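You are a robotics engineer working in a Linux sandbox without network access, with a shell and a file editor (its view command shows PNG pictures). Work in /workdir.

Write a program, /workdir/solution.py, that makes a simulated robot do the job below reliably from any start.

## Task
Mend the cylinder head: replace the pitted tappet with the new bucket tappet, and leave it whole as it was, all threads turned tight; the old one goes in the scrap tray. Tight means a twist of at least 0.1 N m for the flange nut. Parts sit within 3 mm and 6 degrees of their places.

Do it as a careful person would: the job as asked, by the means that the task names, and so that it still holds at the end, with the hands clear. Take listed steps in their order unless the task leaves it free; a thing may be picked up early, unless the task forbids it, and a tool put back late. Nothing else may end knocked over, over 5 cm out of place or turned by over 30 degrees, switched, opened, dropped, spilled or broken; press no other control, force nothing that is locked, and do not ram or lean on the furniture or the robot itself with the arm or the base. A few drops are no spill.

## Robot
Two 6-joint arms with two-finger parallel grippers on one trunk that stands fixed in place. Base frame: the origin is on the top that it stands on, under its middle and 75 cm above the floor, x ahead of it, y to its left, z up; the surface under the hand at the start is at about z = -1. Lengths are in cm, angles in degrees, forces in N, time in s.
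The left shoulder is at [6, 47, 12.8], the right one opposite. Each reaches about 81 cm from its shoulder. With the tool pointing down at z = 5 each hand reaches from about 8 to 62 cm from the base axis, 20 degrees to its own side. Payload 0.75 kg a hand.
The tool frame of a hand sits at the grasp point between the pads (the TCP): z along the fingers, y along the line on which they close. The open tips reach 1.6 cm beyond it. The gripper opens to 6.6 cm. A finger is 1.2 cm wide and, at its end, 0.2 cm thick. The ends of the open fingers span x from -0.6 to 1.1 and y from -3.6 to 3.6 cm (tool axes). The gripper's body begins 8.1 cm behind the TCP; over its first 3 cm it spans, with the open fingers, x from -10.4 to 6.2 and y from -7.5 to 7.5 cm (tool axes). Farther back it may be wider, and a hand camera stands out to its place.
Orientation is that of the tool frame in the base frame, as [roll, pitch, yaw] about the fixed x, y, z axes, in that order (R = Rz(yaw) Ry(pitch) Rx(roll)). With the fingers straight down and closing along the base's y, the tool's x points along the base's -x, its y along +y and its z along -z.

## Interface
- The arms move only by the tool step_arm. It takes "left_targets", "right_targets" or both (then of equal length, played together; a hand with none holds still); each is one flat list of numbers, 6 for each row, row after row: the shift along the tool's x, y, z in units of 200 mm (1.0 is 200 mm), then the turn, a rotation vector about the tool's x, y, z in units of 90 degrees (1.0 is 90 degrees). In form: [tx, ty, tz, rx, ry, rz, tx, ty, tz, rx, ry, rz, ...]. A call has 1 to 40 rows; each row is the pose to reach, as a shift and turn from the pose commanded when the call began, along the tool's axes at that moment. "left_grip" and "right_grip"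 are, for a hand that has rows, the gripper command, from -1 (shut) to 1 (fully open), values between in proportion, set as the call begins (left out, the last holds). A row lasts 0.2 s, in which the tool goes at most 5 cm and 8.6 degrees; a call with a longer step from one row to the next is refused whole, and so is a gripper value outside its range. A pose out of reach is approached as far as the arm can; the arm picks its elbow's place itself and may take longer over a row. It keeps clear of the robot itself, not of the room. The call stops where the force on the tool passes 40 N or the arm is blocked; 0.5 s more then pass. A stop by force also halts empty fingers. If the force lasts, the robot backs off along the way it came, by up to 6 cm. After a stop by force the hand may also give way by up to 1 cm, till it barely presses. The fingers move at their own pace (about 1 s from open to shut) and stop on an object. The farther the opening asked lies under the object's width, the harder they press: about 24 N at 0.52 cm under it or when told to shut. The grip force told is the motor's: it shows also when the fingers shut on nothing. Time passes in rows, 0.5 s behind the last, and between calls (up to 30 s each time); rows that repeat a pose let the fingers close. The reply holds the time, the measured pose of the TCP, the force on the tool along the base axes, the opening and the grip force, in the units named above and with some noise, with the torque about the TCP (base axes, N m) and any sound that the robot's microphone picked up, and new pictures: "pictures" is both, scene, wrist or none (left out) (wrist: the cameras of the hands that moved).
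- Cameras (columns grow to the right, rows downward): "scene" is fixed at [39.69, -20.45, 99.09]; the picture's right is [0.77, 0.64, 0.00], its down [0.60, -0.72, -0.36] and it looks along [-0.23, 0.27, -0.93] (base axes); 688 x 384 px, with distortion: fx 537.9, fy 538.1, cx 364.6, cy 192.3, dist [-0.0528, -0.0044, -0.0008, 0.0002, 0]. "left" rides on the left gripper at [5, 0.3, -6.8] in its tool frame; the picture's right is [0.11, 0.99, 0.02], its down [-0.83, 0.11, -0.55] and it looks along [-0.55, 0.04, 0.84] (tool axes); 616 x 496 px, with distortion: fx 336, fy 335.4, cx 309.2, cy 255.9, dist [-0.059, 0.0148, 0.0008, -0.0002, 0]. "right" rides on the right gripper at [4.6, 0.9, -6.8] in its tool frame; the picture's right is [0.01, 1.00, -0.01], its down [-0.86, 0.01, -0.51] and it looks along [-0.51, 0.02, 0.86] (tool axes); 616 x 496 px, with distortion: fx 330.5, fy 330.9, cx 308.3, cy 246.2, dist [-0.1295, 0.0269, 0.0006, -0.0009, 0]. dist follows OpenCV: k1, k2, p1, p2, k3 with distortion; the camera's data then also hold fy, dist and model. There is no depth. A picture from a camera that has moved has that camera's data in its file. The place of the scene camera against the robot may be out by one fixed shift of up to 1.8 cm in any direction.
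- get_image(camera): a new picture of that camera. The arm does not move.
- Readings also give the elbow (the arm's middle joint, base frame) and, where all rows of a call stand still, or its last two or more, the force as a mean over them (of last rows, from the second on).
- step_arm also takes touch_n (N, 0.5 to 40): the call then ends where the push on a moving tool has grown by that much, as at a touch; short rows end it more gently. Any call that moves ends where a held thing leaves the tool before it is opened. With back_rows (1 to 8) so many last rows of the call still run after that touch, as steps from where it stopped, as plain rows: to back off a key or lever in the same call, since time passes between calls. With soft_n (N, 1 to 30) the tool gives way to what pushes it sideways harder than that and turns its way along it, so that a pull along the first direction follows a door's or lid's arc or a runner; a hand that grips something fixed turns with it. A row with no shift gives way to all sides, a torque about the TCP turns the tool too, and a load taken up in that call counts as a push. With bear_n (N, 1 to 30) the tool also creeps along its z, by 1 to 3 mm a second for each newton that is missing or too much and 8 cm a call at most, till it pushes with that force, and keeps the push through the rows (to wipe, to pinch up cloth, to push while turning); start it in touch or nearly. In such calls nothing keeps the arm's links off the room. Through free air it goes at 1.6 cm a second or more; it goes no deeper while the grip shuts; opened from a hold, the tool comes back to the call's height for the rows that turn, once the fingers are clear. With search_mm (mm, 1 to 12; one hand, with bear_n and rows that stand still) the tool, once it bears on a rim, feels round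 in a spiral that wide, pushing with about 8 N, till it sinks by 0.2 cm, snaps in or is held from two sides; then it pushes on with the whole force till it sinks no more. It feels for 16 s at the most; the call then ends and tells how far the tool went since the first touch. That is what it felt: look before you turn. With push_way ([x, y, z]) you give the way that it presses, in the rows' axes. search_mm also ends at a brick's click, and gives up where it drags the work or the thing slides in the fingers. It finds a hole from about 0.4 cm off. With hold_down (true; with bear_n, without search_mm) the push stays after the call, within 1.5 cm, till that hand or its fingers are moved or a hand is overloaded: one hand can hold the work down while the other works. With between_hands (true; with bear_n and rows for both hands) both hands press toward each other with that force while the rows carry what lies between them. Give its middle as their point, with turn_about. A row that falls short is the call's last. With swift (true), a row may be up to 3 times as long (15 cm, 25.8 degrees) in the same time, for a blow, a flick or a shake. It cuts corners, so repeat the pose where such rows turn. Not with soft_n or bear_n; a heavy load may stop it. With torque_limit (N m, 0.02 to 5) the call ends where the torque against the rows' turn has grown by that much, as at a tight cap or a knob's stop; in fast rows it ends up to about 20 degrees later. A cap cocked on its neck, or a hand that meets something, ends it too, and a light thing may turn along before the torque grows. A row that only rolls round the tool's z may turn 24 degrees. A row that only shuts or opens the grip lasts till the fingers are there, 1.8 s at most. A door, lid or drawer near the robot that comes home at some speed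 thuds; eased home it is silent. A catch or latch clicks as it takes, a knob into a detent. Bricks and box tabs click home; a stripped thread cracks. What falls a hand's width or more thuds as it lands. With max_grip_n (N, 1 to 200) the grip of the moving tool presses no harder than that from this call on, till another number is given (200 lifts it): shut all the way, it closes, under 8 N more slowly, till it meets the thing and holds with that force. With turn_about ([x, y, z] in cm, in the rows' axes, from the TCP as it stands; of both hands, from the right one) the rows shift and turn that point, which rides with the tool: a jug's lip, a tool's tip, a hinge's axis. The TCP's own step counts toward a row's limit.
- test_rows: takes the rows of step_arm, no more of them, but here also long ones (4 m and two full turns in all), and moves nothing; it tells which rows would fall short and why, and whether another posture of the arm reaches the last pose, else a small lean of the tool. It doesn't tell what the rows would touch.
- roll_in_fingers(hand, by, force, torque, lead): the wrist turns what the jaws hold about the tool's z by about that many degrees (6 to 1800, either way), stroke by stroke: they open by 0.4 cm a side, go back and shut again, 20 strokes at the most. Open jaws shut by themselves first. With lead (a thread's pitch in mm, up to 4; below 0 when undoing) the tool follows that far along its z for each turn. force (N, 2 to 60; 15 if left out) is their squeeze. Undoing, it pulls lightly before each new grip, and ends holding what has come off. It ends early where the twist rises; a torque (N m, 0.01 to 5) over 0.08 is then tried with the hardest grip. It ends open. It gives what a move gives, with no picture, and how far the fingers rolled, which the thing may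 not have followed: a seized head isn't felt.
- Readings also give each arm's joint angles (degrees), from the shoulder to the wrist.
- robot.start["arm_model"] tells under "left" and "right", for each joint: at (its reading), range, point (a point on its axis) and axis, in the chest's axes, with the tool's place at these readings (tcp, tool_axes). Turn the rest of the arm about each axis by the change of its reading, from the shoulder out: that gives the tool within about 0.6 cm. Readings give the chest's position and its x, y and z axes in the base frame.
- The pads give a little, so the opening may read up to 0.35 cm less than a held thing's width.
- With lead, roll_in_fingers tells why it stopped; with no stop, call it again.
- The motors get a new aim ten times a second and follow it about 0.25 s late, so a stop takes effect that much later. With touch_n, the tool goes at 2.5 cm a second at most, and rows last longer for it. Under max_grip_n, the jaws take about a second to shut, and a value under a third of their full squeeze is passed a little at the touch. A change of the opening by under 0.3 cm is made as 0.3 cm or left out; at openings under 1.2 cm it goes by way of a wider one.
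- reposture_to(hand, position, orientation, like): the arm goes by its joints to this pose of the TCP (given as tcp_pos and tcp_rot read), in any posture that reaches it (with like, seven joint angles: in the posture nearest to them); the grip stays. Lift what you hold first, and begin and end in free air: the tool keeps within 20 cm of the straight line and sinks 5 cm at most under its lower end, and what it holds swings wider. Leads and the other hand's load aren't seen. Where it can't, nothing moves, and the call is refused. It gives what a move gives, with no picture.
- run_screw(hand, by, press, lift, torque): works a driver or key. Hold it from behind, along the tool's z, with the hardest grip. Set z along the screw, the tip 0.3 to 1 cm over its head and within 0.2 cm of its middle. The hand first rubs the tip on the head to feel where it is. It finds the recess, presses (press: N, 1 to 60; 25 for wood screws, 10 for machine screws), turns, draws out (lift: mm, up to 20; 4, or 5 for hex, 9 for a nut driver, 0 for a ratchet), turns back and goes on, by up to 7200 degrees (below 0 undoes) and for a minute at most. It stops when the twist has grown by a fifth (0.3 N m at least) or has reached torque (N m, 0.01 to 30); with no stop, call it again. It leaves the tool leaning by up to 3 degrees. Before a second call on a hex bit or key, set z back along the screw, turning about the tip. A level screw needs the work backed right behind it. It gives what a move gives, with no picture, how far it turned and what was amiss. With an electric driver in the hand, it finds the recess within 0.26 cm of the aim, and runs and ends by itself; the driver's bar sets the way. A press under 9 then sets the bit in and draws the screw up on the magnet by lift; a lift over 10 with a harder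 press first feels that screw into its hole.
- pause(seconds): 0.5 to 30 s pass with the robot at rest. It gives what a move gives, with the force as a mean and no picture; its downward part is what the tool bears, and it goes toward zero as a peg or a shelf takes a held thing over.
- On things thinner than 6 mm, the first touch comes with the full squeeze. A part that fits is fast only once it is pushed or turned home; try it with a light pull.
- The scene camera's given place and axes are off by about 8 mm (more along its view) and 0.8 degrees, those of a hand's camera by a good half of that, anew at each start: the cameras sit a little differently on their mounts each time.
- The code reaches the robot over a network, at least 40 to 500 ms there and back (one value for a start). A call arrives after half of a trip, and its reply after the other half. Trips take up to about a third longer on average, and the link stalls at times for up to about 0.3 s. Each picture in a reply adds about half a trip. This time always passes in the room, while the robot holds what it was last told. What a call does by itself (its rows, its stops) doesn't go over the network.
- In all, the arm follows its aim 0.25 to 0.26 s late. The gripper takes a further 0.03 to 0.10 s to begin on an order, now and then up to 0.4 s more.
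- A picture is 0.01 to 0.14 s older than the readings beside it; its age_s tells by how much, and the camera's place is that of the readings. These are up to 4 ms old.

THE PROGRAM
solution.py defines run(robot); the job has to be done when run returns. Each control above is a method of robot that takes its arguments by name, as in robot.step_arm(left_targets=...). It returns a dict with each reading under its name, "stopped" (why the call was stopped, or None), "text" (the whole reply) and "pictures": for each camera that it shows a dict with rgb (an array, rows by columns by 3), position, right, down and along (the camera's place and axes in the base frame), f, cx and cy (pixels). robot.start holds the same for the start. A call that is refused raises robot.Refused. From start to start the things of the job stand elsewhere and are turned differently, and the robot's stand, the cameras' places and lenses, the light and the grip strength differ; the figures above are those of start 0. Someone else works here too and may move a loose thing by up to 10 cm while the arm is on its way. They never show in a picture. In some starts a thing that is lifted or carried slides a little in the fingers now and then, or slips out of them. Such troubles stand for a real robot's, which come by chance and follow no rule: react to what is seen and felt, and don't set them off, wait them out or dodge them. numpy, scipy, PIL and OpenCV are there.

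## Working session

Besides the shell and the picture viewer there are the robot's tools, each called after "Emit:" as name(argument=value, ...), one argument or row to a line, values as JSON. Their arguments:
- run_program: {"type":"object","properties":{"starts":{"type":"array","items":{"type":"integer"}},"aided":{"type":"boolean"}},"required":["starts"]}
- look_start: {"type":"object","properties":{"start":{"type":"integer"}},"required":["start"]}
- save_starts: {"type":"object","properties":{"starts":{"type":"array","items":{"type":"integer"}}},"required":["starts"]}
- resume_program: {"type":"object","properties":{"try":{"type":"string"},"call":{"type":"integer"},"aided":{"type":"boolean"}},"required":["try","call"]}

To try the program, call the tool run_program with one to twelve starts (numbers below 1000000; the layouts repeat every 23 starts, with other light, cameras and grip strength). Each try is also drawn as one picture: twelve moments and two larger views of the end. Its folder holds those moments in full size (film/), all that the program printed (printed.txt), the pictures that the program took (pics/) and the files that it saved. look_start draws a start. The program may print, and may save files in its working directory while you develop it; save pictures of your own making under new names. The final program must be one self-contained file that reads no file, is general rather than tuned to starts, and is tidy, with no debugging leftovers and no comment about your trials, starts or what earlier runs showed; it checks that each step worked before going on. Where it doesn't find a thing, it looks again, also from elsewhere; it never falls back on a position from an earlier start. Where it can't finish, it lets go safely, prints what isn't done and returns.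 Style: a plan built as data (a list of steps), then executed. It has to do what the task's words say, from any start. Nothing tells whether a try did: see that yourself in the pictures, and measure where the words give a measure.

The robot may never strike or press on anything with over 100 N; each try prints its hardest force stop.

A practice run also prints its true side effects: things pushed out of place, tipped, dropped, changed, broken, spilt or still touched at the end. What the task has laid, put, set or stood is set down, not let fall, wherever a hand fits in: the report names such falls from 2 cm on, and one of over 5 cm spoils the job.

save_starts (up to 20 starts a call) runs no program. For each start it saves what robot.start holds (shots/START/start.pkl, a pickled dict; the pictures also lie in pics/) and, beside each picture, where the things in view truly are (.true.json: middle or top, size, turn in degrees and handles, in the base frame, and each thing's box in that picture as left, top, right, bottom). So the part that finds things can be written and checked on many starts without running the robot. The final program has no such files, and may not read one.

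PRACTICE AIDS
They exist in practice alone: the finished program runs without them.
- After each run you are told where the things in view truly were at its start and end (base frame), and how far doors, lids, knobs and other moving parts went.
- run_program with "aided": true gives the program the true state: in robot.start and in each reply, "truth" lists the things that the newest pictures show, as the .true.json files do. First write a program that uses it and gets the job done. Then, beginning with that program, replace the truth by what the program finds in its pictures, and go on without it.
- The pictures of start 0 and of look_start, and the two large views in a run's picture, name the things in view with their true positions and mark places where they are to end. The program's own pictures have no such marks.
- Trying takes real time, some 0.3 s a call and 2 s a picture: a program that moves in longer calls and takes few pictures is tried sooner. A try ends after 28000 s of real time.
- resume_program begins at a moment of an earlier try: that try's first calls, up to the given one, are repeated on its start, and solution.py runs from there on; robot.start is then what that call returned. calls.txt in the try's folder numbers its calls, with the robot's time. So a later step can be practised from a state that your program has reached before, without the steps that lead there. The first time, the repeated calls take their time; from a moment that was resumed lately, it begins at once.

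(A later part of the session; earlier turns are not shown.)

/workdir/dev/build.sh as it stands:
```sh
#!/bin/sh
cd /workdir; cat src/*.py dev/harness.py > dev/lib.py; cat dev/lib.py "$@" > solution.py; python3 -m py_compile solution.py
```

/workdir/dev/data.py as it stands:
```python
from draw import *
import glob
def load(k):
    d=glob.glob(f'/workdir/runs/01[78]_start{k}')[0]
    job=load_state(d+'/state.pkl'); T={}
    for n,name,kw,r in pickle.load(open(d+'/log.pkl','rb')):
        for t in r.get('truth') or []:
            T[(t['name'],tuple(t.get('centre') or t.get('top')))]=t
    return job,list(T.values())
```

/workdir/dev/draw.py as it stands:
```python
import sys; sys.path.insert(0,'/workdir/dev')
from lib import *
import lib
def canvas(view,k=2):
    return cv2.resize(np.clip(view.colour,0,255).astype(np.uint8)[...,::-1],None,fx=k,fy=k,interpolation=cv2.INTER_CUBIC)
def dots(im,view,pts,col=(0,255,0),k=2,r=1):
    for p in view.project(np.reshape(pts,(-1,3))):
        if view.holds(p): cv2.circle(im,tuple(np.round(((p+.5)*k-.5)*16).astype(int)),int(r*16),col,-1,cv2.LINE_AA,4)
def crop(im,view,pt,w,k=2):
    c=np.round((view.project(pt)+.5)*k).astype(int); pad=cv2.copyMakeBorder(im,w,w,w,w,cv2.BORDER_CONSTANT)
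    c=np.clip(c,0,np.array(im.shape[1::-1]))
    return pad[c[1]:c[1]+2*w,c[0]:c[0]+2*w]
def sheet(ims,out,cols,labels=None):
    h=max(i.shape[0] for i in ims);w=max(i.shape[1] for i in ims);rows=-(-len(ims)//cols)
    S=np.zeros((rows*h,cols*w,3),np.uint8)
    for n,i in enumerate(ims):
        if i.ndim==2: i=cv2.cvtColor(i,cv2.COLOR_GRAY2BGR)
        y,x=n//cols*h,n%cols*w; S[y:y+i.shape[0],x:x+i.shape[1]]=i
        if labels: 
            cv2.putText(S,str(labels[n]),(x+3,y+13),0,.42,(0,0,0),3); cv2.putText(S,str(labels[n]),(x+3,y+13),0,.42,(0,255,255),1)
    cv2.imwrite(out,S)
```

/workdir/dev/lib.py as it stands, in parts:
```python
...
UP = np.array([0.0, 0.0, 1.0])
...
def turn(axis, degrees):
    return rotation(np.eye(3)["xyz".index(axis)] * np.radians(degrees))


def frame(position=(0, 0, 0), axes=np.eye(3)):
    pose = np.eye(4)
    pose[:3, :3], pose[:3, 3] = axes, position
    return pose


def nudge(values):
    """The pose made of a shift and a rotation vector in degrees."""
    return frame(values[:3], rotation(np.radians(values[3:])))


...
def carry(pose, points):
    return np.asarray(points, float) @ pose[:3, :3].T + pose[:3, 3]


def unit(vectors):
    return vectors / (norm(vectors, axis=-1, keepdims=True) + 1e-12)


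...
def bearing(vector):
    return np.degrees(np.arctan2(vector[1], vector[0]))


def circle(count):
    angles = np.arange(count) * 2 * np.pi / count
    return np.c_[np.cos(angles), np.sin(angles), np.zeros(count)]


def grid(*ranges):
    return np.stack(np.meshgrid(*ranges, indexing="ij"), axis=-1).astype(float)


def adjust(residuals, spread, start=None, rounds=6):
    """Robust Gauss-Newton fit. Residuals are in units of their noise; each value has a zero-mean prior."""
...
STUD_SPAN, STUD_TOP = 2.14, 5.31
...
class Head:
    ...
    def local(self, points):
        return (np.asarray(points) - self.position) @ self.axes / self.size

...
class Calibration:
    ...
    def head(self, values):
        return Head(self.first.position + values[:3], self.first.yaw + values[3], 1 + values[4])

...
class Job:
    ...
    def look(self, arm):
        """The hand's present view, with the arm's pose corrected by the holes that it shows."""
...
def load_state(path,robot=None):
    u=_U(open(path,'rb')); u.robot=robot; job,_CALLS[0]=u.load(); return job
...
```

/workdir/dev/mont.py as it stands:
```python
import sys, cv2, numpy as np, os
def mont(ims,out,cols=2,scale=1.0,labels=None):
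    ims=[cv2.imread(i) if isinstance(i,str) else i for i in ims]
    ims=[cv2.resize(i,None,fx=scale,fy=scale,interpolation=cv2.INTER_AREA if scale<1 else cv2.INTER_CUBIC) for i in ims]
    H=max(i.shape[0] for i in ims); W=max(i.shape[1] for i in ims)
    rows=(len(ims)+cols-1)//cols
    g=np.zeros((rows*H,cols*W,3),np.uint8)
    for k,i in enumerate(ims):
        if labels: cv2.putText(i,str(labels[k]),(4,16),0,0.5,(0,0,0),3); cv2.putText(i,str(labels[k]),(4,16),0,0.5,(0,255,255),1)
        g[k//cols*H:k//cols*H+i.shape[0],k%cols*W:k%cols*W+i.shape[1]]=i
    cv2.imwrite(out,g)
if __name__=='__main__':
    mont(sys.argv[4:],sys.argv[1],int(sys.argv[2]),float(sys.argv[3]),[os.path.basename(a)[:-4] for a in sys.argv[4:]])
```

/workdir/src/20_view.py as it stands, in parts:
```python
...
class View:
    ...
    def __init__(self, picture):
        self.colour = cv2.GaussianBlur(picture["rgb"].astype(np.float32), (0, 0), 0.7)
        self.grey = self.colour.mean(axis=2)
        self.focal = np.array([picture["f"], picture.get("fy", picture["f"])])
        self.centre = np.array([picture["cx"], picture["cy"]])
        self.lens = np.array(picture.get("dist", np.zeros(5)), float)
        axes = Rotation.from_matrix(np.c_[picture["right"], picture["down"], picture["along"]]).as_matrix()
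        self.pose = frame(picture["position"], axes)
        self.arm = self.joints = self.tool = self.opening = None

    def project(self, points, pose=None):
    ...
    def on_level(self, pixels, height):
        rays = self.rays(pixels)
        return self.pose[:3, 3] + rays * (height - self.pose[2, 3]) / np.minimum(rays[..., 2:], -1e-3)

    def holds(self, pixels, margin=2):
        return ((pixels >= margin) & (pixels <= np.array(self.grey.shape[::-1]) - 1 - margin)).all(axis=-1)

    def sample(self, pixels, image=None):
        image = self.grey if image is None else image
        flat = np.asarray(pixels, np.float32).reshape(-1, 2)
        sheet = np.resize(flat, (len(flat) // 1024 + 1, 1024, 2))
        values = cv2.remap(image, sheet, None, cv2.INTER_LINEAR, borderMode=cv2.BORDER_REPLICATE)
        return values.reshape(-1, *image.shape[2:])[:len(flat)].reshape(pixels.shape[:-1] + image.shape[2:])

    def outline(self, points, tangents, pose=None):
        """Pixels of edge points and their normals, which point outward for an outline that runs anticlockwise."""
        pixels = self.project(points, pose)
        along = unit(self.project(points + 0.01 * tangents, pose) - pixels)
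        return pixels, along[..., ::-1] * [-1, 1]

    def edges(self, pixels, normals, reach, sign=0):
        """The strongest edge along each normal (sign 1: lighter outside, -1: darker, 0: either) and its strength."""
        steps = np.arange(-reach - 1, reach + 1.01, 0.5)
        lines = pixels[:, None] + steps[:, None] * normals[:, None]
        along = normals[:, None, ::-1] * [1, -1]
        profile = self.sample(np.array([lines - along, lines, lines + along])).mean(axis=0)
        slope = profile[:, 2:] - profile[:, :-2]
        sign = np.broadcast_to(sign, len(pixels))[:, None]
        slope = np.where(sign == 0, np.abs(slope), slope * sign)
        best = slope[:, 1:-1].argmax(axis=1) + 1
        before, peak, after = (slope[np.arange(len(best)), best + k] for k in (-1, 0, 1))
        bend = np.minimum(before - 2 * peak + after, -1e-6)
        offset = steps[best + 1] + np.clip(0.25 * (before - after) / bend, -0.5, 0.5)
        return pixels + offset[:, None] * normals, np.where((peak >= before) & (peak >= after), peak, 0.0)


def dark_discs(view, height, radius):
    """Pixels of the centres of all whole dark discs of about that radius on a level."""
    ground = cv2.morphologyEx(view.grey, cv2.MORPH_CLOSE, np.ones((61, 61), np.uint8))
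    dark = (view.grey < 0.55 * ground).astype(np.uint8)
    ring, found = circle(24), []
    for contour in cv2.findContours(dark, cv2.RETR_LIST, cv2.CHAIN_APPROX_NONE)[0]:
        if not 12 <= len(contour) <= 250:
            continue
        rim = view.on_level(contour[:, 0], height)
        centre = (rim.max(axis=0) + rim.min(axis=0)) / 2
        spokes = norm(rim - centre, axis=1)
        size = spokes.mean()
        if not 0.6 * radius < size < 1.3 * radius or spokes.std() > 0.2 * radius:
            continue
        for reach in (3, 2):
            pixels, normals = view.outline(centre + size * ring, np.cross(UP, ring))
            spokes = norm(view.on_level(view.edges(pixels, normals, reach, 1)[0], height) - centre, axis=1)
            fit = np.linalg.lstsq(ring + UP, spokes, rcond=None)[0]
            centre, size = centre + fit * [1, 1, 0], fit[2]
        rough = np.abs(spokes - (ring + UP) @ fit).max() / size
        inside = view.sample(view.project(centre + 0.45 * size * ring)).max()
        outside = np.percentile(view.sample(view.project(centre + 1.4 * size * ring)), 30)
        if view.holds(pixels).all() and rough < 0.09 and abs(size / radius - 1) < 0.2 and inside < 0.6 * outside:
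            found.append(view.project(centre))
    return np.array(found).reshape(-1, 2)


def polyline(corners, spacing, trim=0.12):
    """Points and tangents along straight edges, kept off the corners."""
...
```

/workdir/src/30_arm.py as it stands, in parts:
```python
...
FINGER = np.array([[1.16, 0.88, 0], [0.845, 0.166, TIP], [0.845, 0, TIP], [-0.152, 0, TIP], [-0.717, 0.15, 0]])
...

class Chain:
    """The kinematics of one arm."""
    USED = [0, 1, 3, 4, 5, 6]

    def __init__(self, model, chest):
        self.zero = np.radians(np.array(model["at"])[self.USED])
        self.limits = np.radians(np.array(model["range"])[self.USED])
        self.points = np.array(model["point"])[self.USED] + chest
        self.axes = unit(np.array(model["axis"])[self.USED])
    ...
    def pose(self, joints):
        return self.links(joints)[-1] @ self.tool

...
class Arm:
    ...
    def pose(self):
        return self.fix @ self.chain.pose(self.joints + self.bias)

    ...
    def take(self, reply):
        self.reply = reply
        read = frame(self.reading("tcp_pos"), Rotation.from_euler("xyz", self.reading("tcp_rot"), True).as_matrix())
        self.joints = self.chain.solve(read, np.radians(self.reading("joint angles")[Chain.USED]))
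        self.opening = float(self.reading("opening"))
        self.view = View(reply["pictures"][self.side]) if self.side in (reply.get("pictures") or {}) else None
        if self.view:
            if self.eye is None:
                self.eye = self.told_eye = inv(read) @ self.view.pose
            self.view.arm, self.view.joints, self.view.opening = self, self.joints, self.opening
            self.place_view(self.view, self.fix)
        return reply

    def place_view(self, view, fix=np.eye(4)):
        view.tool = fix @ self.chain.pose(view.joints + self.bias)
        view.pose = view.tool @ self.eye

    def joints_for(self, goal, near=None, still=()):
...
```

```bash
cd /workdir && ls runs/015_start0 runs/015_start0/pics | head -120; cat runs/015_start0/trace.txt | cut -c1-220 | tail -50
```

```text
runs/015_start0:
calls.txt
film
film.png
log.pkl
pics
printed.txt
raw.txt
solution.py
state_260.pkl
state_267.pkl
state_275.pkl
trace.txt

runs/015_start0/pics:
045_right.json
045_right.png
097_right.json
097_right.png
098_right.json
098_right.png
103_right.json
103_right.png
105_right.json
105_right.png
109_right.json
109_right.png
158_right.json
158_right.png
159_right.json
159_right.png
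164_right.json
164_right.png
166_right.json
166_right.png
169_right.json
169_right.png
214_right.json
214_right.png
215_right.json
215_right.png
219_right.json
219_right.png
222_right.json
222_right.png
225_right.json
225_right.png
273_right.json
273_right.png
274_right.json
274_right.png
278_right.json
278_right.png
280_right.json
280_right.png
283_right.json
283_right.png
287_right.json
287_right.png
288_right.json
288_right.png
291_right.json
291_right.png
293_right.json
293_right.png
296_right.json
296_right.png
300_right.json
300_right.png
301_right.json
301_right.png
305_right.json
305_right.png
307_right.json
307_right.png
309_right.json
309_right.png
310_right.json
310_right.png
312_right.json
312_right.png
313_right.json
313_right.png
314_right.json
314_right.png
315_right.json
315_right.png
317_left.json
317_left.png
318_left.json
318_left.png
319_left.json
319_left.png
321_left.json
321_left.png
322_left.json
322_left.png
323_left.json
323_left.png
324_left.json
324_left.png
[31] look right [0 1 3 5 6] [-0.01  0.02  0.    0.11  0.15  0.03]
[71] look right [0 2 3 5] [-0.01  0.02  0.03 -0.05  0.04  1.05]
[71] held [-0.03 -0.02  1.45] yaw 60.8 open 1.17 F [0.4 0.7 1.4] 0.01 [([15.1, -9.0, 13.8], 32.0, 1)] None 176.1
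[72] tried [-0.13 -0.16  1.96] yaw 61.35 open 1.17 F [-1.4 -6.8 -7.3] 0.03 [([15.0, -9.2, 14.3], 33.0, 2)] None 177.9
[76] down [-0.19 -0.1   0.05] yaw 2.03 open 1.17 F [-5.6 -8.1  9. ] -0.02 [([29.3, -21.7, -0.3], -27.0, 1)] None 187.0
[78] released [0.06 0.24 2.94] yaw 2.32 open 2.55 F [-0.2 -0.7 -9.2] 0.05 [([29.3, -21.7, -0.4], -27.0, 0)] None 190.7
[81] look right [1 3 5] [ 0.02  0.04 -0.16  0.06  0.04  0.04]
[123] look right [0 2 3] [ 0.11  0.02  0.01 -0.13 -0.08  0.47]
[123] held [-0.17 -0.18  1.59] yaw 61.57 open 1.17 F [-1.1 -7.5  0.5] -0.02 [([10.9, -9.1, 13.7], -28.0, 1)] None 294.4
[124] tried [-0.13  0.1   2.58] yaw 62.01 open 1.17 F [-0.8 -8.  -7. ] -0.01 [([11.0, -8.8, 14.7], -27.0, 1)] None 296.1
[128] down [-0.01  0.16  0.06] yaw 1.96 open 1.17 F [ 2.7  2.8 11. ] 0.0 [([29.5, -17.4, -0.3], -87.0, 1)] None 305.6
[130] released [-0.26 -0.05  2.7 ] yaw 2.34 open 2.55 F [-0.7 -1.  -9.2] -0.01 [([29.5, -17.4, -0.4], -87.0, 0)] None 308.8
[133] look right [3 6 7] [-0.04  0.09  0.02  0.02 -0.02  0.02]
[173] look right [7] [-0.13 -0.09 -0.03  0.03 -0.08  0.12]
[173] held [0.15 0.1  1.55] yaw 61.58 open 1.17 F [ 0.7 10.1 -0.6] -0.02 [([14.7, -0.6, 13.7], -148.0, 0)] None 407.7
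[174] tried [ 0.13 -0.07  2.3 ] yaw 62.02 open 1.17 F [-0.6 -7.  -8.2] -0.05 [([14.7, -0.8, 14.5], -148.0, 1)] None 409.5
[178] down [ 0.01 -0.    0.06] yaw 1.86 open 1.17 F [ 4.2  3.3 12.3] -0.04 [([28.8, -13.9, -0.3], 152.0, 0)] None 418.9
[180] released [-0.23 -0.12  2.87] yaw 1.84 open 2.57 F [ 0.3 -1.  -8.6] 0.03 [([28.8, -13.9, -0.4], 152.0, 0)] None 422.6
[183] look right [3 5 7] [0.01 0.1  0.02 0.05 0.   0.04]
[227] look right [5 6] [-0.11  0.01  0.1  -0.07  0.13  0.2 ]
[227] held [-0.05  0.03  1.54] yaw 61.39 open 1.17 F [-0.3  1.4  7. ] -0.04 [([10.5, -0.7, 13.7], -148.0, 0)] None 525.6
[228] tried [-0.04 -0.14  2.11] yaw 61.72 open 1.17 F [-1.1 -7.7 -3.1] 0.0 [([10.5, -0.9, 14.3], -148.0, 0)] None 527.4
[232] down [-0.21  0.19  0.09] yaw 1.95 open 1.17 F [2.9 3.3 6.9] -0.03 [([29.0, -9.7, -0.3], 152.0, 1)] None 536.6
[234] released [-0.41 -0.07  2.93] yaw 2.03 open 2.55 F [-0.8 -0.9 -8.1] -0.05 [([29.0, -9.7, -0.4], 152.0, 0)] None 540.4
[237] look right [2 3 5 7] [ 0.03 -0.01  0.03 -0.    0.15  0.28]
[240] look right [2 3 5] [ 0.    0.01  0.06 -0.02  0.09  0.07]
[240] held [-0.04  0.02 -0.14] yaw 92.39 open 5.72 F [ 0.2 -5.6  2.2] -0.03 [([13.0, -9.1, 11.5], 93.0, 0)] None 553.6
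[241] lifted [-0.07 -0.15  3.87] yaw 92.35 open 5.72 F [ 0.7 -0.1 -9.7] 0.0 [([13.0, -9.2, 15.4], 93.0, 0)] None 557.6
[244] down [-0.05 -0.02  0.12] yaw 92.39 open 5.72 F [-2.6 -2.4  5.6] -0.1 [([29.1, -5.2, -0.1], 93.0, 0)] None 564.0
[246] released [-0.09 -0.25  2.36] yaw 92.37 open 6.6 F [-1.6 -0.4 -7.7] -0.03 [([29.1, -5.2, -0.1], 93.0, 0)] None 566.8
[249] look right [6 7] [-0.03 -0.01  0.04 -0.07  0.01  0.09]
[253] look right [6 7] [-0.05  0.    0.05 -0.13  0.01  0.11]
[253] held [-0.04 -0.03  0.08] yaw 91.84 open 5.72 F [-1.6 -9.9 -0.6] 0.0 [([12.6, -0.7, 11.5], 92.0, 0)] None 579.4
[254] lifted [0.   0.1  3.57] yaw 91.79 open 5.72 F [-0.4 -0.4 -7.7] -0.04 [([12.6, -0.6, 15.1], 92.0, 0)] None 583.5
[257] down [0.07 0.11 0.07] yaw 92.02 open 5.72 F [ 4.5  3.7 11.4] 0.02 [([29.2, 0.0, -0.1], 93.0, 0)] None 590.0
[259] released [-0.01 -0.09  2.36] yaw 92.1 open 6.6 F [-0.5 -1.7 -7.6] 0.0 [([29.2, -0.1, -0.1], 92.0, 0)] None 593.7
[262] look right [2 3 6] [-0.03 -0.    0.03 -0.03  0.22  0.01]
[264] held [-0.03 -0.06 -0.03] yaw 91.77 open 2.07 F [-0.8  0.8  5.8] -0.02 [([12.9, -6.4, 10.8], 93.0, 0)] None 604.3
[265] half [-0.08 -0.17  0.39] yaw 91.6 open 2.07 F [  1.    2.4 -16.6] -0.04 [([12.8, -6.5, 11.2], 92.0, 1)] None 606.5
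[266] lifted [0.   0.02 7.2 ] yaw 91.86 open 2.07 F [  0.1   1.3 -15.5] 0.04 [([12.9, -6.3, 18.0], 93.0, 0)] None 610.5
[267] aside [ 17.28 -27.73  10.35] yaw 91.51 open 2.07 F [  2.3   2.5 -14.7] -0.02 [([30.4, -33.8, 21.0], 92.0, 2)] None 615.0
[269] look left [0 4 5] [-0.04  0.01  0.05  0.05  0.19 -0.01]
[270] look left [4 5] [-0.04  0.02  0.04 -0.01 -0.03  0.05]
[272] look left [4 5] [-0.06 -0.    0.04  0.   -0.02  0.01]
[272] held [ 0.03 -0.06 -0.02] yaw -87.98 open 2.75 F [ 1.7 -4.8  6.7] -0.03 [([12.8, -3.0, 7.9], 93.0, 0)] None 626.8
[273] half [ 0.02 -0.11  1.34] yaw -87.7 open 2.75 F [-0.9  7.6 -1.1] -0.03 [([12.8, -3.1, 9.3], 93.0, 0)] None 628.8
[274] out [0.03 0.14 2.3 ] yaw -87.85 open 2.75 F [ 0.1  1.2 -7.8] 0.07 [([12.8, -2.9, 10.2], 93.0, 0)] None 630.8
[275] lifted [-0.02 -0.01  8.13] yaw -87.9 open 2.75 F [-3.5 21.9 -8.8] 0.03 [([12.7, -3.0, 16.0], 93.0, 0)] None 633.1
```

View /workdir/start0/pics/000_scene.png

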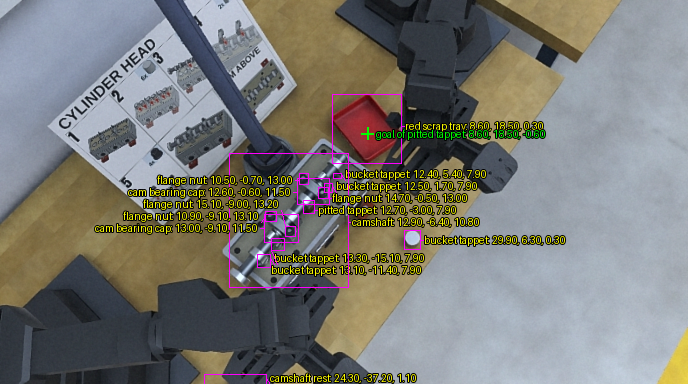

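```bash
cd /workdir && P=runs/015_start0/pics; python3 dev/mont.py view/a.png 3 0.8 $P/045_right.png $P/098_right.png $P/166_right.png $P/287_right.png $P/291_right.png $P/309_right.png $P/311_right.png $P/310_right.png $P/314_right.png 2>/dev/null || python3 dev/mont.py view/a.png 3 0.8 $P/045_right.png $P/098_right.png $P/166_right.png $P/287_right.png $P/291_right.png $P/309_right.png $P/312_right.png $P/310_right.png $P/314_right.png;  python3 dev/mont.py view/b.png 3 0.8 $P/315_right.png $P/317_left.png $P/318_left.png $P/321_left.png $P/323_left.png $P/324_left.png
```

```text
(no output)
```

View /workdir/view/a.png

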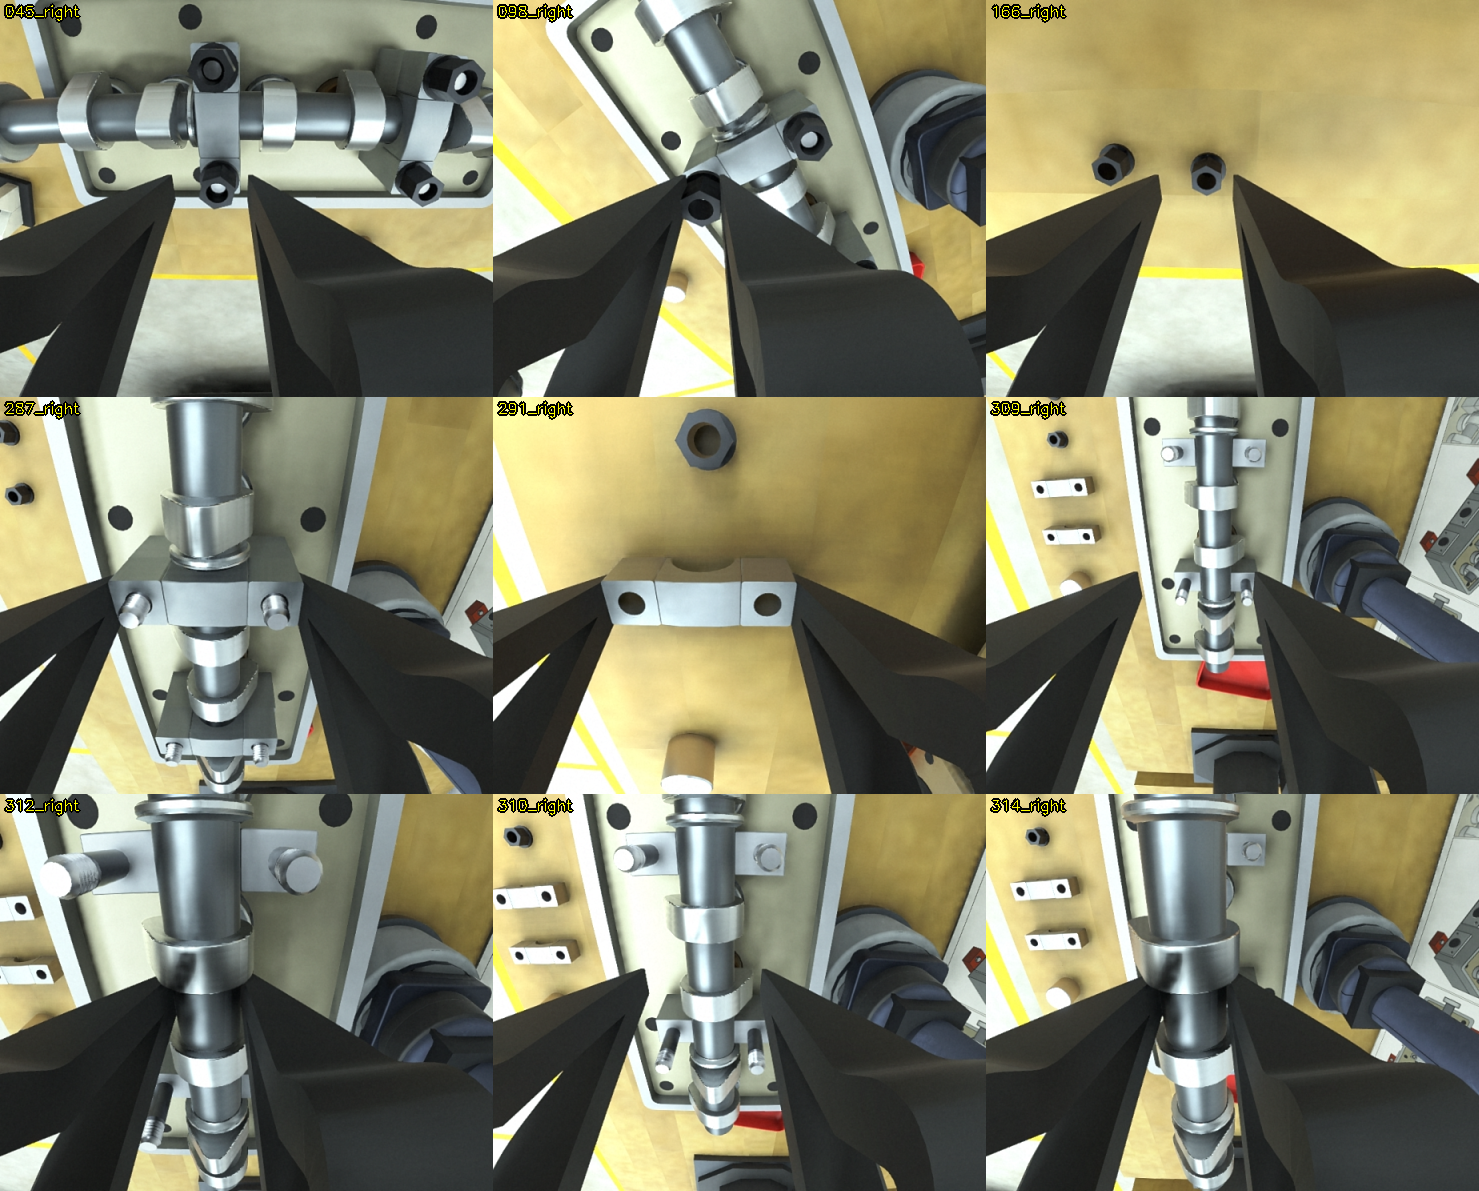

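View /workdir/view/b.png

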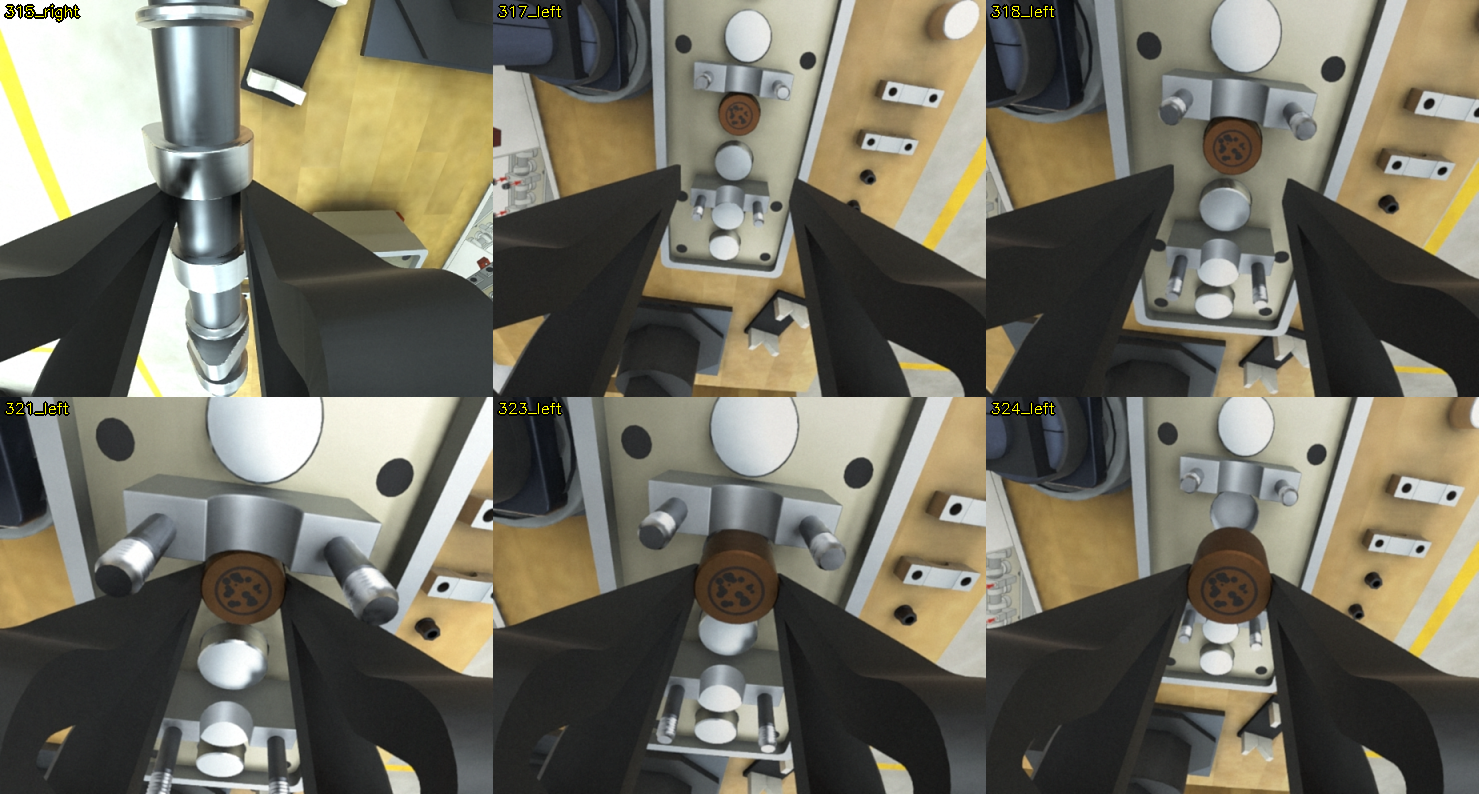

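```bash
cd /workdir && df -h . | tail -1; du -sh runs; cat > /tmp/a.py <<'E'
import sys; sys.path.insert(0,'/workdir/dev')
from data import *
for k in range(23):
    job,T=load(k)
    new=[t for t in T if t['name']=='bucket tappet' and t['centre'][2]<4]
    pit=[t for t in T if t['name']=='pitted tappet']
    print(k,round(job.head.size,3),[(t['centre'],t.get('tilt'),t['size']) for t in new],[job.head.local(t['centre'])[0].round(1) for t in pit])
    if k==0:
        for t in {t['name']:t for t in T}.values(): print({a:b for a,b in t.items() if a!='box'})
E
python3 /tmp/a.py; cat runs/016_start0/printed.txt | head -20; ls shots | head -50
```

```text
/dev/vda        252G  2.9G   79G   4% /
1.2G	runs
0 0.983 [([29.9, 6.3, 0.3], 0, [2.9, 2.9, 2.5])] [1.8]
{'name': 'bucket tappet', 'centre': [12.9, -6.7, 7.9], 'size': [2.9, 2.9, 2.5], 'yaw': 93.0, 'tilt': 0, 'foot_top_z': [6.7, 9.2]}
{'name': 'camshaft', 'centre': [12.9, -6.4, 10.8], 'size': [27.9, 4.0, 4.1], 'yaw': 93.0, 'tilt': 0, 'foot_top_z': [8.7, 12.9]}
{'name': 'cam bearing cap', 'centre': [12.6, -0.6, 11.5], 'size': [1.6, 5.8, 1.7], 'yaw': 93.0, 'tilt': 0, 'foot_top_z': [10.7, 12.4]}
{'name': 'flange nut', 'centre': [10.5, -0.7, 13.0], 'size': [1.6, 1.6, 1.2], 'yaw': 93.0, 'tilt': 0, 'foot_top_z': [12.4, 13.6]}
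{'name': 'pitted tappet', 'centre': [12.7, -3.0, 7.9], 'size': [2.9, 2.9, 2.5], 'yaw': 93.0, 'tilt': 0, 'foot_top_z': [6.7, 9.2]}
{'name': 'scrap tray', 'top': [8.6, 18.5, -0.6], 'size': [11.2, 8.6], 'yaw': 167.0}
{'name': 'camshaft rest', 'centre': [24.3, -37.2, 1.1], 'size': [12.3, 6.1, 4.1], 'yaw': 73.0, 'tilt': 0, 'foot_top_z': [-1.0, 3.1]}
{'name': 'red scrap tray', 'centre': [8.6, 18.5, 0.3], 'size': [12.1, 9.6, 2.5], 'yaw': -13.0, 'tilt': 0, 'foot_top_z': [-1.0, 1.5]}
{'name': 'cylinder head leaflet', 'centre': [-17.7, -2.9, 11.4], 'size': [39.3, 18.0, 24.8], 'yaw': 92.0, 'tilt': 0, 'foot_top_z': [-1.0, 23.8]}
1 1.003 [([16.8, -25.3, 1.2], 0, [2.9, 2.9, 2.5])] [-10.4]
2 0.95 [([1.6, -30.1, 0.6], 0, [2.8, 2.8, 2.4])] [10.4]
3 1.023 [([-8.1, -35.3, 0.3], 0, [3.0, 3.0, 2.6])] [-6.5]
4 0.999 [([2.1, -27.5, 1.2], 0, [2.9, 2.9, 2.5])] [-2.0]
5 0.991 [([5.4, -27.7, 0.8], 0, [2.9, 2.9, 2.5])] [-7.2]
6 0.945 [([27.7, -17.2, 0.4], 0, [2.8, 2.8, 2.4])] [-10.3]
7 0.956 [([27.9, -1.0, 0.8], 0, [2.8, 2.8, 2.4])] [7.0]
8 1.019 [([24.2, -2.1, 1.1], 0, [3.0, 3.0, 2.6])] [6.5]
9 0.98 [([6.4, -29.6, 0.9], 0, [2.9, 2.9, 2.5])] [2.0]
10 0.986 [([5.8, -20.1, 0.8], 0, [2.9, 2.9, 2.5])] [10.2]
11 0.948 [([26.8, 17.8, 0.8], 0, [2.8, 2.8, 2.4])] [1.7]
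12 1.021 [([24.2, 0.3, 1.0], 0, [3.0, 3.0, 2.6])] [7.0]
13 0.97 [([27.8, -0.8, 0.3], 0, [2.8, 2.8, 2.5])] [-10.3]
14 1.009 [([4.4, -26.4, 1.2], 0, [3.0, 3.0, 2.6])] [1.7]
15 1.005 [([28.6, 1.5, 0.4], 0, [2.9, 2.9, 2.5])] [2.0]
16 1.011 [([4.7, -29.6, 0.3], 0, [3.0, 3.0, 2.6])] [-6.8]
17 0.971 [([16.0, 29.7, 0.9], 0, [2.8, 2.8, 2.5])] [-1.6]
18 1.014 [([31.3, 18.1, 0.7], 0, [3.0, 3.0, 2.6])] [10.3]
19 0.952 [([3.4, -13.2, 0.6], 0, [2.8, 2.8, 2.4])] [-6.8]
20 1.017 [([8.7, -32.9, 0.4], 0, [3.0, 3.0, 2.6])] [10.3]
21 0.96 [([5.4, -24.3, 0.5], 0, [2.8, 2.8, 2.4])] [-6.9]
22 0.962 [([0.1, -23.9, 0.4], 0, [2.8, 2.8, 2.4])] [1.6]
Traceback (most recent call last):
  File "solution.py", line 629, in run
    arm.settle(shifted(g,o+1.7*UP),.05,.2); rep(f'hover {off}',ref,N)
                                            ~~~^^^^^^^^^^^^^^^^^^^^^^
  File "solution.py", line 622, in rep
    if arm.opening<.5: raise Trouble('empty')
                       ^^^^^^^^^^^^^^^^^^^^^^
<run_path>.Trouble: empty
0
1
10
11
12
13
14
15
16
17
18
19
2
20
21
22
3
4
5
6
7
8
9
```

Emit:
save_starts(
  starts=[23,26,46,49,72,42],
)

```text
shots/23: start.pkl, pics/000_scene.true.json, pics/000_right.true.json, pics/000_left.true.json
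shots/26: start.pkl, pics/000_scene.true.json, pics/000_right.true.json, pics/000_left.true.json
shots/46: start.pkl, pics/000_scene.true.json, pics/000_right.true.json, pics/000_left.true.json
shots/49: start.pkl, pics/000_scene.true.json, pics/000_right.true.json, pics/000_left.true.json
shots/72: start.pkl, pics/000_scene.true.json, pics/000_right.true.json, pics/000_left.true.json
shots/42: start.pkl, pics/000_scene.true.json, pics/000_right.true.json, pics/000_left.true.json
```

```bash
cd /workdir && cat > /tmp/a.py <<'E'
import json,glob
for k in (0,23,46,3,26,49,72,19,42):
    T={}
    for f in glob.glob(f'/workdir/shots/{k}/pics/*.true.json'):
        j=json.load(open(f)); j=j['things'] if isinstance(j,dict) else j
        for t in j:
            c=t.get('centre')
            if c and (t['name'] in('camshaft','red scrap tray','camshaft rest','pitted tappet') or (t['name']=='bucket tappet' and c[2]<4)): T[t['name']]=(c,t['yaw'],t['tilt'])
    print(k,sorted(T.items()))
E
python3 /tmp/a.py
```

```text
0 [('bucket tappet', ([29.9, 6.3, 0.3], 49.0, 0)), ('camshaft', ([12.9, -6.4, 10.8], 93.0, 0)), ('camshaft rest', ([24.3, -37.2, 1.1], 73.0, 0)), ('pitted tappet', ([12.7, -3.0, 7.9], 93.0, 0)), ('red scrap tray', ([8.6, 18.5, 0.3], -13.0, 0))]
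23 [('bucket tappet', ([29.9, 6.3, 0.3], 49.0, 0)), ('camshaft', ([12.9, -6.4, 10.8], 93.0, 0)), ('camshaft rest', ([24.3, -37.2, 1.1], 73.0, 0)), ('red scrap tray', ([8.6, 18.5, 0.3], -13.0, 0))]
46 [('bucket tappet', ([29.9, 6.3, 0.3], 49.0, 0)), ('camshaft', ([12.9, -6.4, 10.8], 93.0, 0)), ('camshaft rest', ([24.3, -37.2, 1.1], 73.0, 0)), ('pitted tappet', ([12.7, -3.0, 7.9], 93.0, 0)), ('red scrap tray', ([8.6, 18.5, 0.3], -13.0, 0))]
3 [('bucket tappet', ([-8.1, -35.3, 0.3], 86.0, 0)), ('camshaft', ([15.0, -5.1, 11.4], -98.0, 0)), ('pitted tappet', ([13.9, -13.6, 8.3], -98.0, 0)), ('red scrap tray', ([16.2, -29.4, 0.2], 73.0, 0))]
26 [('bucket tappet', ([-8.1, -35.3, 0.3], 86.0, 0)), ('camshaft', ([15.0, -5.1, 11.4], -98.0, 0)), ('pitted tappet', ([13.9, -13.6, 8.3], -98.0, 0)), ('red scrap tray', ([16.2, -29.4, 0.2], 73.0, 0))]
49 [('bucket tappet', ([-8.1, -35.3, 0.3], 86.0, 0)), ('camshaft', ([15.0, -5.1, 11.4], -98.0, 0)), ('pitted tappet', ([13.9, -13.6, 8.3], -98.0, 0)), ('red scrap tray', ([16.2, -29.4, 0.2], 73.0, 0))]
72 [('bucket tappet', ([-8.1, -35.3, 0.3], 86.0, 0)), ('camshaft', ([15.0, -5.2, 11.4], -98.0, 0)), ('camshaft rest', ([10.2, 25.1, 1.2], -75.0, 0)), ('pitted tappet', ([13.9, -13.6, 8.3], -98.0, 0)), ('red scrap tray', ([16.2, -29.4, 0.2], 73.0, 0))]
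19 [('bucket tappet', ([3.4, -13.2, 0.6], -173.0, 0)), ('camshaft', ([15.9, -3.4, 10.8], -80.0, 0)), ('pitted tappet', ([17.3, -11.2, 8.0], -80.0, 0)), ('red scrap tray', ([11.0, -27.0, 0.6], 124.0, 0))]
42 [('bucket tappet', ([3.4, -13.2, 0.6], -173.0, 0)), ('camshaft', ([15.9, -3.4, 10.8], -80.0, 0)), ('pitted tappet', ([17.3, -11.2, 8.0], -80.0, 0)), ('red scrap tray', ([11.0, -27.0, 0.6], 124.0, 0))]
```

```bash
cd /workdir && python3 - <<'E'
import re
p='src/20_view.py'; s=open(p).read()
old=s[s.index("    def edges(self"):s.index("def dark_discs")]
new='''    def edges(self, pixels, normals, reach, sign=0):
        """The strongest edge along each normal (sign 1: lighter outside, 0: any change of colour), and its strength."""
        steps = np.arange(-reach - 1, reach + 1.01, 0.5)
        lines = pixels[:, None] + steps[:, None] * normals[:, None]
        along = normals[:, None, ::-1] * [1, -1]
        profile = self.sample(np.array([lines - along, lines, lines + along]), self.colour).mean(axis=0)
        slope = profile[:, 2:] - profile[:, :-2]
        slope = sign * slope.mean(axis=2) if sign else np.sqrt((slope ** 2).mean(axis=2))
        best = slope[:, 1:-1].argmax(axis=1) + 1
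        before, peak, after = (slope[np.arange(len(best)), best + k] for k in (-1, 0, 1))
        bend = np.minimum(before - 2 * peak + after, -1e-6)
        offset = steps[best + 1] + np.clip(0.25 * (before - after) / bend, -0.5, 0.5)
        return pixels + offset[:, None] * normals, np.where((peak >= before) & (peak >= after), peak, 0.0)

    def edge_maps(self, slack):
        """For each of 12 directions, how clearly an edge with that normal passes within slack pixels."""
        light = np.log(self.colour + 25)
        slopes = cv2.Sobel(light, -1, 1, 0) + 1j * cv2.Sobel(light, -1, 0, 1)
        squared = (slopes ** 2).mean(axis=2)
        power, angle = np.abs(squared), np.angle(squared)
        clarity = power / (0.05 + 0.7 * power + 0.3 * cv2.dilate(power, np.ones((3, 3))))
        spread = cv2.getStructuringElement(cv2.MORPH_ELLIPSE, (2 * slack + 1,) * 2)
        return np.array([cv2.dilate(clarity * np.maximum(0, 3 * np.cos(angle - k * np.pi / 6) - 2), spread)
                         for k in range(12)])

    def shows(self, pixels):
        """Whether pixels lie in the picture and clear of the fingers."""
        return self.holds(pixels) & (self.sample(pixels, self.fingers) == 0)


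'''
s=s.replace(old,new)
s=s.replace("        self.arm = self.joints = self.tool = self.opening = None\n","        self.fingers = np.zeros(self.grey.shape, np.uint8)\n        self.arm = self.joints = self.tool = self.opening = None\n")
open(p,'w').write(s)

p='src/30_arm.py'; s=open(p).read()
s=s.replace('''class Chain:''','''def finger_mask(view, eye):
    """The pixels that the fingers cover."""
    back = np.linspace(0, 3.6, 19)[:, None, None]
    corners = FINGER[[1, 2, 3]] + back * (FINGER[[0, 0, 4]] * [[1, 1, 1], [1, 0, 1], [1, 0, 1]] - FINGER[[1, 2, 3]])
    mask = np.zeros(view.grey.shape, np.uint8)
    for side in (-1, 1):
        pixels = view.project((corners.reshape(-1, 3) + [0, view.opening / 2, 0]) * [1, side, 1], eye)
        beyond = np.array([[0.5 + 0.7 * side, 0.7], [0.5 + 0.7 * side, 1.5]]) * mask.shape[::-1]
        cv2.fillConvexPoly(mask, cv2.convexHull(np.r_[pixels[pixels[:, 0] > -999], beyond].astype(np.int32)), 255)
    return cv2.dilate(mask, np.ones((7, 7)))


class Chain:''')
s=s.replace('''            self.place_view(self.view, self.fix)
''','''            self.place_view(self.view, self.fix)
''')
s=s.replace('''        view.pose = view.tool @ self.eye
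''','''        view.pose, view.fingers = view.tool @ self.eye, finger_mask(view, self.eye)
''')
open(p,'w').write(s)
E
cat > src/45_shapes.py <<'E'
# ---------------------------------------------------------------------------------------------------- loose parts

class Shape:
    """The form of a part, made of convex prisms; its origin is in the middle of its top face."""

    def __init__(self, size):
        self.size = size
        self.points, self.tangents, self.faces = np.zeros((0, 3)), np.zeros((0, 3)), np.zeros((0, 2, 3))
        self.solids = []

    def edge(self, points, tangents, faces=np.zeros((2, 3))):
        """Add an edge; one between two given faces of a round side shows only where it is the outline."""
        self.points, self.tangents = np.r_[self.points, self.size * points], np.r_[self.tangents, tangents]
        self.faces = np.r_[self.faces, np.broadcast_to(faces, (len(points), 2, 3))]
        return self

    def ring(self, points):
        return self.edge(points, unit(np.roll(points, -1, axis=0) - np.roll(points, 1, axis=0)))

    def prism(self, corners, reach, spacing):
        reach = np.array(reach, float)
        sides = unit(np.cross(np.roll(corners, -1, axis=0) - corners, reach))
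        sides *= np.sign(sides[0] @ (corners[0] - corners.mean(axis=0)))
        normals = np.r_[sides, [-unit(reach), unit(reach)]]
        self.solids.append((normals, self.size * (normals * np.r_[corners, corners[:1], corners[:1] + reach]).sum(1)))
        rounded = len(corners) > 8
        for end in (corners, corners + reach):
            self.ring(end) if rounded else self.edge(*polyline(np.r_[end, end[:1]], spacing))
        for k, corner in enumerate(corners if norm(reach) > 0.5 else []):
            self.edge(*polyline([corner, corner + reach], spacing), sides[[k - 1, k]] * rounded)
        return self

    def seen(self, pose, view):
        """The edge points and tangents, in the part's own axes, that the part does not itself hide from a view."""
        sight = carry(inv(pose), view.pose[:3, 3]) - self.points
        index = np.nonzero(np.einsum("nkj,nj->nk", self.faces, sight).prod(axis=1) <= 0)[0]
        for normals, offsets in self.solids:
            rate = sight[index] @ normals.T + 1e-9
            part = (offsets - 0.02 - self.points[index] @ normals.T) / rate
            index = index[np.where(rate > 0, part, 1).min(axis=1) <= np.where(rate < 0, part, 0).max(axis=1)]
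        return self.points[index], self.tangents[index]


def edge_scores(view, maps, shape, pose, shifts):
    """How well the edges of a shape, moved by each of the shifts, agree with a view."""
    points, tangents = shape.seen(pose, view)
    points = carry(pose, points)
    normals = view.outline(points, tangents @ pose[:3, :3].T)[1]
    direction = np.round(bearing(normals.T) / 15).astype(int) % 12
    pixels = view.project(points + shifts[:, None])
    shown = view.shows(pixels)
    column, row = np.moveaxis(np.round(pixels).astype(int) * shown[..., None], -1, 0)
    return (maps[direction, row, column] * shown).sum(axis=1) / np.maximum(shown.sum(axis=1), 0.6 * len(points))


def fit_shape(view, shape, pose, spread, reaches=(4, 2, 1.5)):
    """Draw a shape's pose onto the edges of a view; spread is how far it may shift and turn, in base axes."""
    def moved(values):
        return frame(pose[:3, 3] + values[:3], nudge(values)[:3, :3] @ pose[:3, :3])

    values = np.zeros(6)
    for reach in reaches:
        points, tangents = shape.seen(moved(values), view)
        pixels, normals = view.outline(carry(moved(values), points), tangents @ moved(values)[:3, :3].T)
        edge, strength = view.edges(pixels, normals, reach)
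        weight = view.shows(pixels) * strength / (strength + 8) / (0.2 + 0.15 * reach)
        values = adjust(lambda v: ((view.project(carry(moved(v), points)) - edge) * normals).sum(axis=1) * weight,
                        spread, values, rounds=2)
    return moved(values)


def nut_shape(size):
    hexagon = Shape(size).prism(0.693 * circle(6), [0, 0, -1.03], 0.25).ring(0.4 * circle(12))
    return hexagon.prism(0.8 * circle(28) - 1.03 * UP, [0, 0, -0.2], 0.25)


def cap_shape(size):
    corners = np.array([[1, 1, 0], [-1, 1, 0], [-1, -1, 0], [1, -1, 0]]) * [0.825, 2.95, 0]
    block = Shape(size).prism(corners, [0, 0, -1.72], 0.3)
    return block.ring(0.45 * circle(14) + [0, STUD_SPAN, 0]).ring(0.45 * circle(14) - [0, STUD_SPAN, 0])


def tappet_shape(size):
    return Shape(size).prism(1.46 * circle(40), [0, 0, -2.53], 0.5)


E
dev/build.sh; cat > dev/data.py <<'E'
from draw import *
import glob, json
def fixup(job):
    for v in job.views:
        if v.arm: v.fingers=finger_mask(v,v.arm.eye)
    return job
def load(k):
    d=glob.glob(f'/workdir/runs/01[78]_start{k}')[0]
    job=fixup(load_state(d+'/state.pkl')); T={}
    for n,name,kw,r in pickle.load(open(d+'/log.pkl','rb')):
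        for t in r.get('truth') or []:
            T[(t['name'],tuple(t.get('centre') or t.get('top')))]=t
    return job,list(T.values())
def picture(path):
    j=json.load(open(path[:-4]+'.json')); j['rgb']=cv2.imread(path)[...,::-1]; return j
def old_views():
    d='/workdir/runs/015_start0'; job=fixup(load_state(d+'/state_275.pkl'))
    L=[l for l in pickle.load(open(d+'/log.pkl','rb')) if l[2].get('pictures')]
    out={}
    for l,f in zip(L,sorted(glob.glob(d+'/pics/*.png'))):
        side='left' if 'left' in f else 'right'; arm=job.arms[side=='left']
        arm.take(dict(l[3],pictures={side:picture(f)})); v=job.look(arm); v.truth=l[3]['truth']; out[int(f.split('/')[-1][:3])]=v
    return job,out
E
cat runs/015_start0/pics/045_right.json; cat > /tmp/a.py <<'E'
import sys; sys.path.insert(0,'/workdir/dev')
from data import *
job,V=old_views(); s=job.head.size
print(job.head.position,job.head.yaw,s,job.head.bench)
ims=[]
for n,sh,px,h,yaws in ((166,nut_shape(s),(275,224),1.23,range(0,60,10)),(166,nut_shape(s),(152,207),1.23,range(0,60,10)),(291,nut_shape(s),(266,50),1.23,range(0,60,10)),(291,cap_shape(s),(260,258),1.72,range(80,101,3)),(293,cap_shape(s),None,1.72,range(80,101,3)),(317,tappet_shape(s),(588,25),2.53,[0]),(291,tappet_shape(s),(243,490),2.53,[0]),(324,tappet_shape(s),(305,245),18,[0])):
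    v=V[n]; z=job.head.bench+h*s
    c=v.on_level(np.array(px),z) if px else np.array([29,-5,z])
    M=v.edge_maps(3); sh_=grid(np.arange(-.8,.81,.1),np.arange(-.8,.81,.1),[0]).reshape(-1,3)
    best=max(((sc.max(),y,sc.argmax()) for y in yaws for sc in [edge_scores(v,M,sh,frame(c,turn('z',y)),sh_)]))
    p0=frame(c+sh_[best[2]],turn('z',best[1]))
    p=fit_shape(v,sh,p0,[1,1,.5,2,2,10])
    print(n,best,p[:3,3]-p0[:3,3],p[:3,2],edge_scores(v,v.edge_maps(1),sh,p,np.zeros((1,3))))
    im=canvas(v,3); dots(im,v,carry(p,sh.seen(p,v)[0]),k=3)
    cv2.drawContours(im,cv2.findContours(cv2.resize(v.fingers,None,fx=3,fy=3),0,1)[0],-1,(0,0,255),1)
    w=380 if sh.points[:,1].max()>2 else 190
    ims.append(cv2.resize(crop(im,v,p[:3,3]-.5*UP,w,3),(380,380)) if w<300 else cv2.resize(crop(im,v,p[:3,3]-.5*UP,w,3),(380,380),interpolation=cv2.INTER_AREA))
sheet(ims,'/workdir/view/a.png',4)
E
cd /tmp && python3 a.py
```

```text
{"position": [9.81, -7.67, 22.41], "right": [-0.017, 0.9997, 0.0166], "down": [0.85, 0.0057, 0.5267], "along": [0.5264, 0.0231, -0.8499], "f": 330.5, "cx": 308.3, "cy": 246.2, "fy": 330.9, "dist": [-0.1295, 0.0269, 0.0006, -0.0009, 0], "model": "radial", "age_s": 0.088}[12.71 -4.77  7.97] 91.8864096938811 0.9861078449575317 -1.096663486767131
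166 (0.8735362227245044, 0, 144) [-0.23  0.05  0.59] [-0.01 -0.    1.  ] [0.79]
166 (0.9090446472167969, 0, 178) [-0.21  0.19  0.54] [-0.01  0.01  1.  ] [0.8]
291 (0.7430108321340461, 10, 145) [ 0.01 -0.02  0.43] [-0.01 -0.    1.  ] [0.77]
291 (0.8496868827126243, 92, 161) [-0.04 -0.03  0.12] [-0.    0.01  1.  ] [0.77]
293 (0.8450484275817871, 92, 141) [-0.04 -0.03  0.16] [0.   0.01 1.  ] [0.78]
317 (0.8384124120076497, 0, 93) [-0.56 -0.19  0.98] [0.06 0.03 1.  ] [0.72]
291 (0.8301654684132543, 0, 140) [ 0.06  0.21 -0.06] [-0.   -0.04  1.  ] [0.71]
324 (0.8703355407714843, 0, 128) [0.03 0.18 0.26] [0.   0.02 1.  ] [0.89]
```

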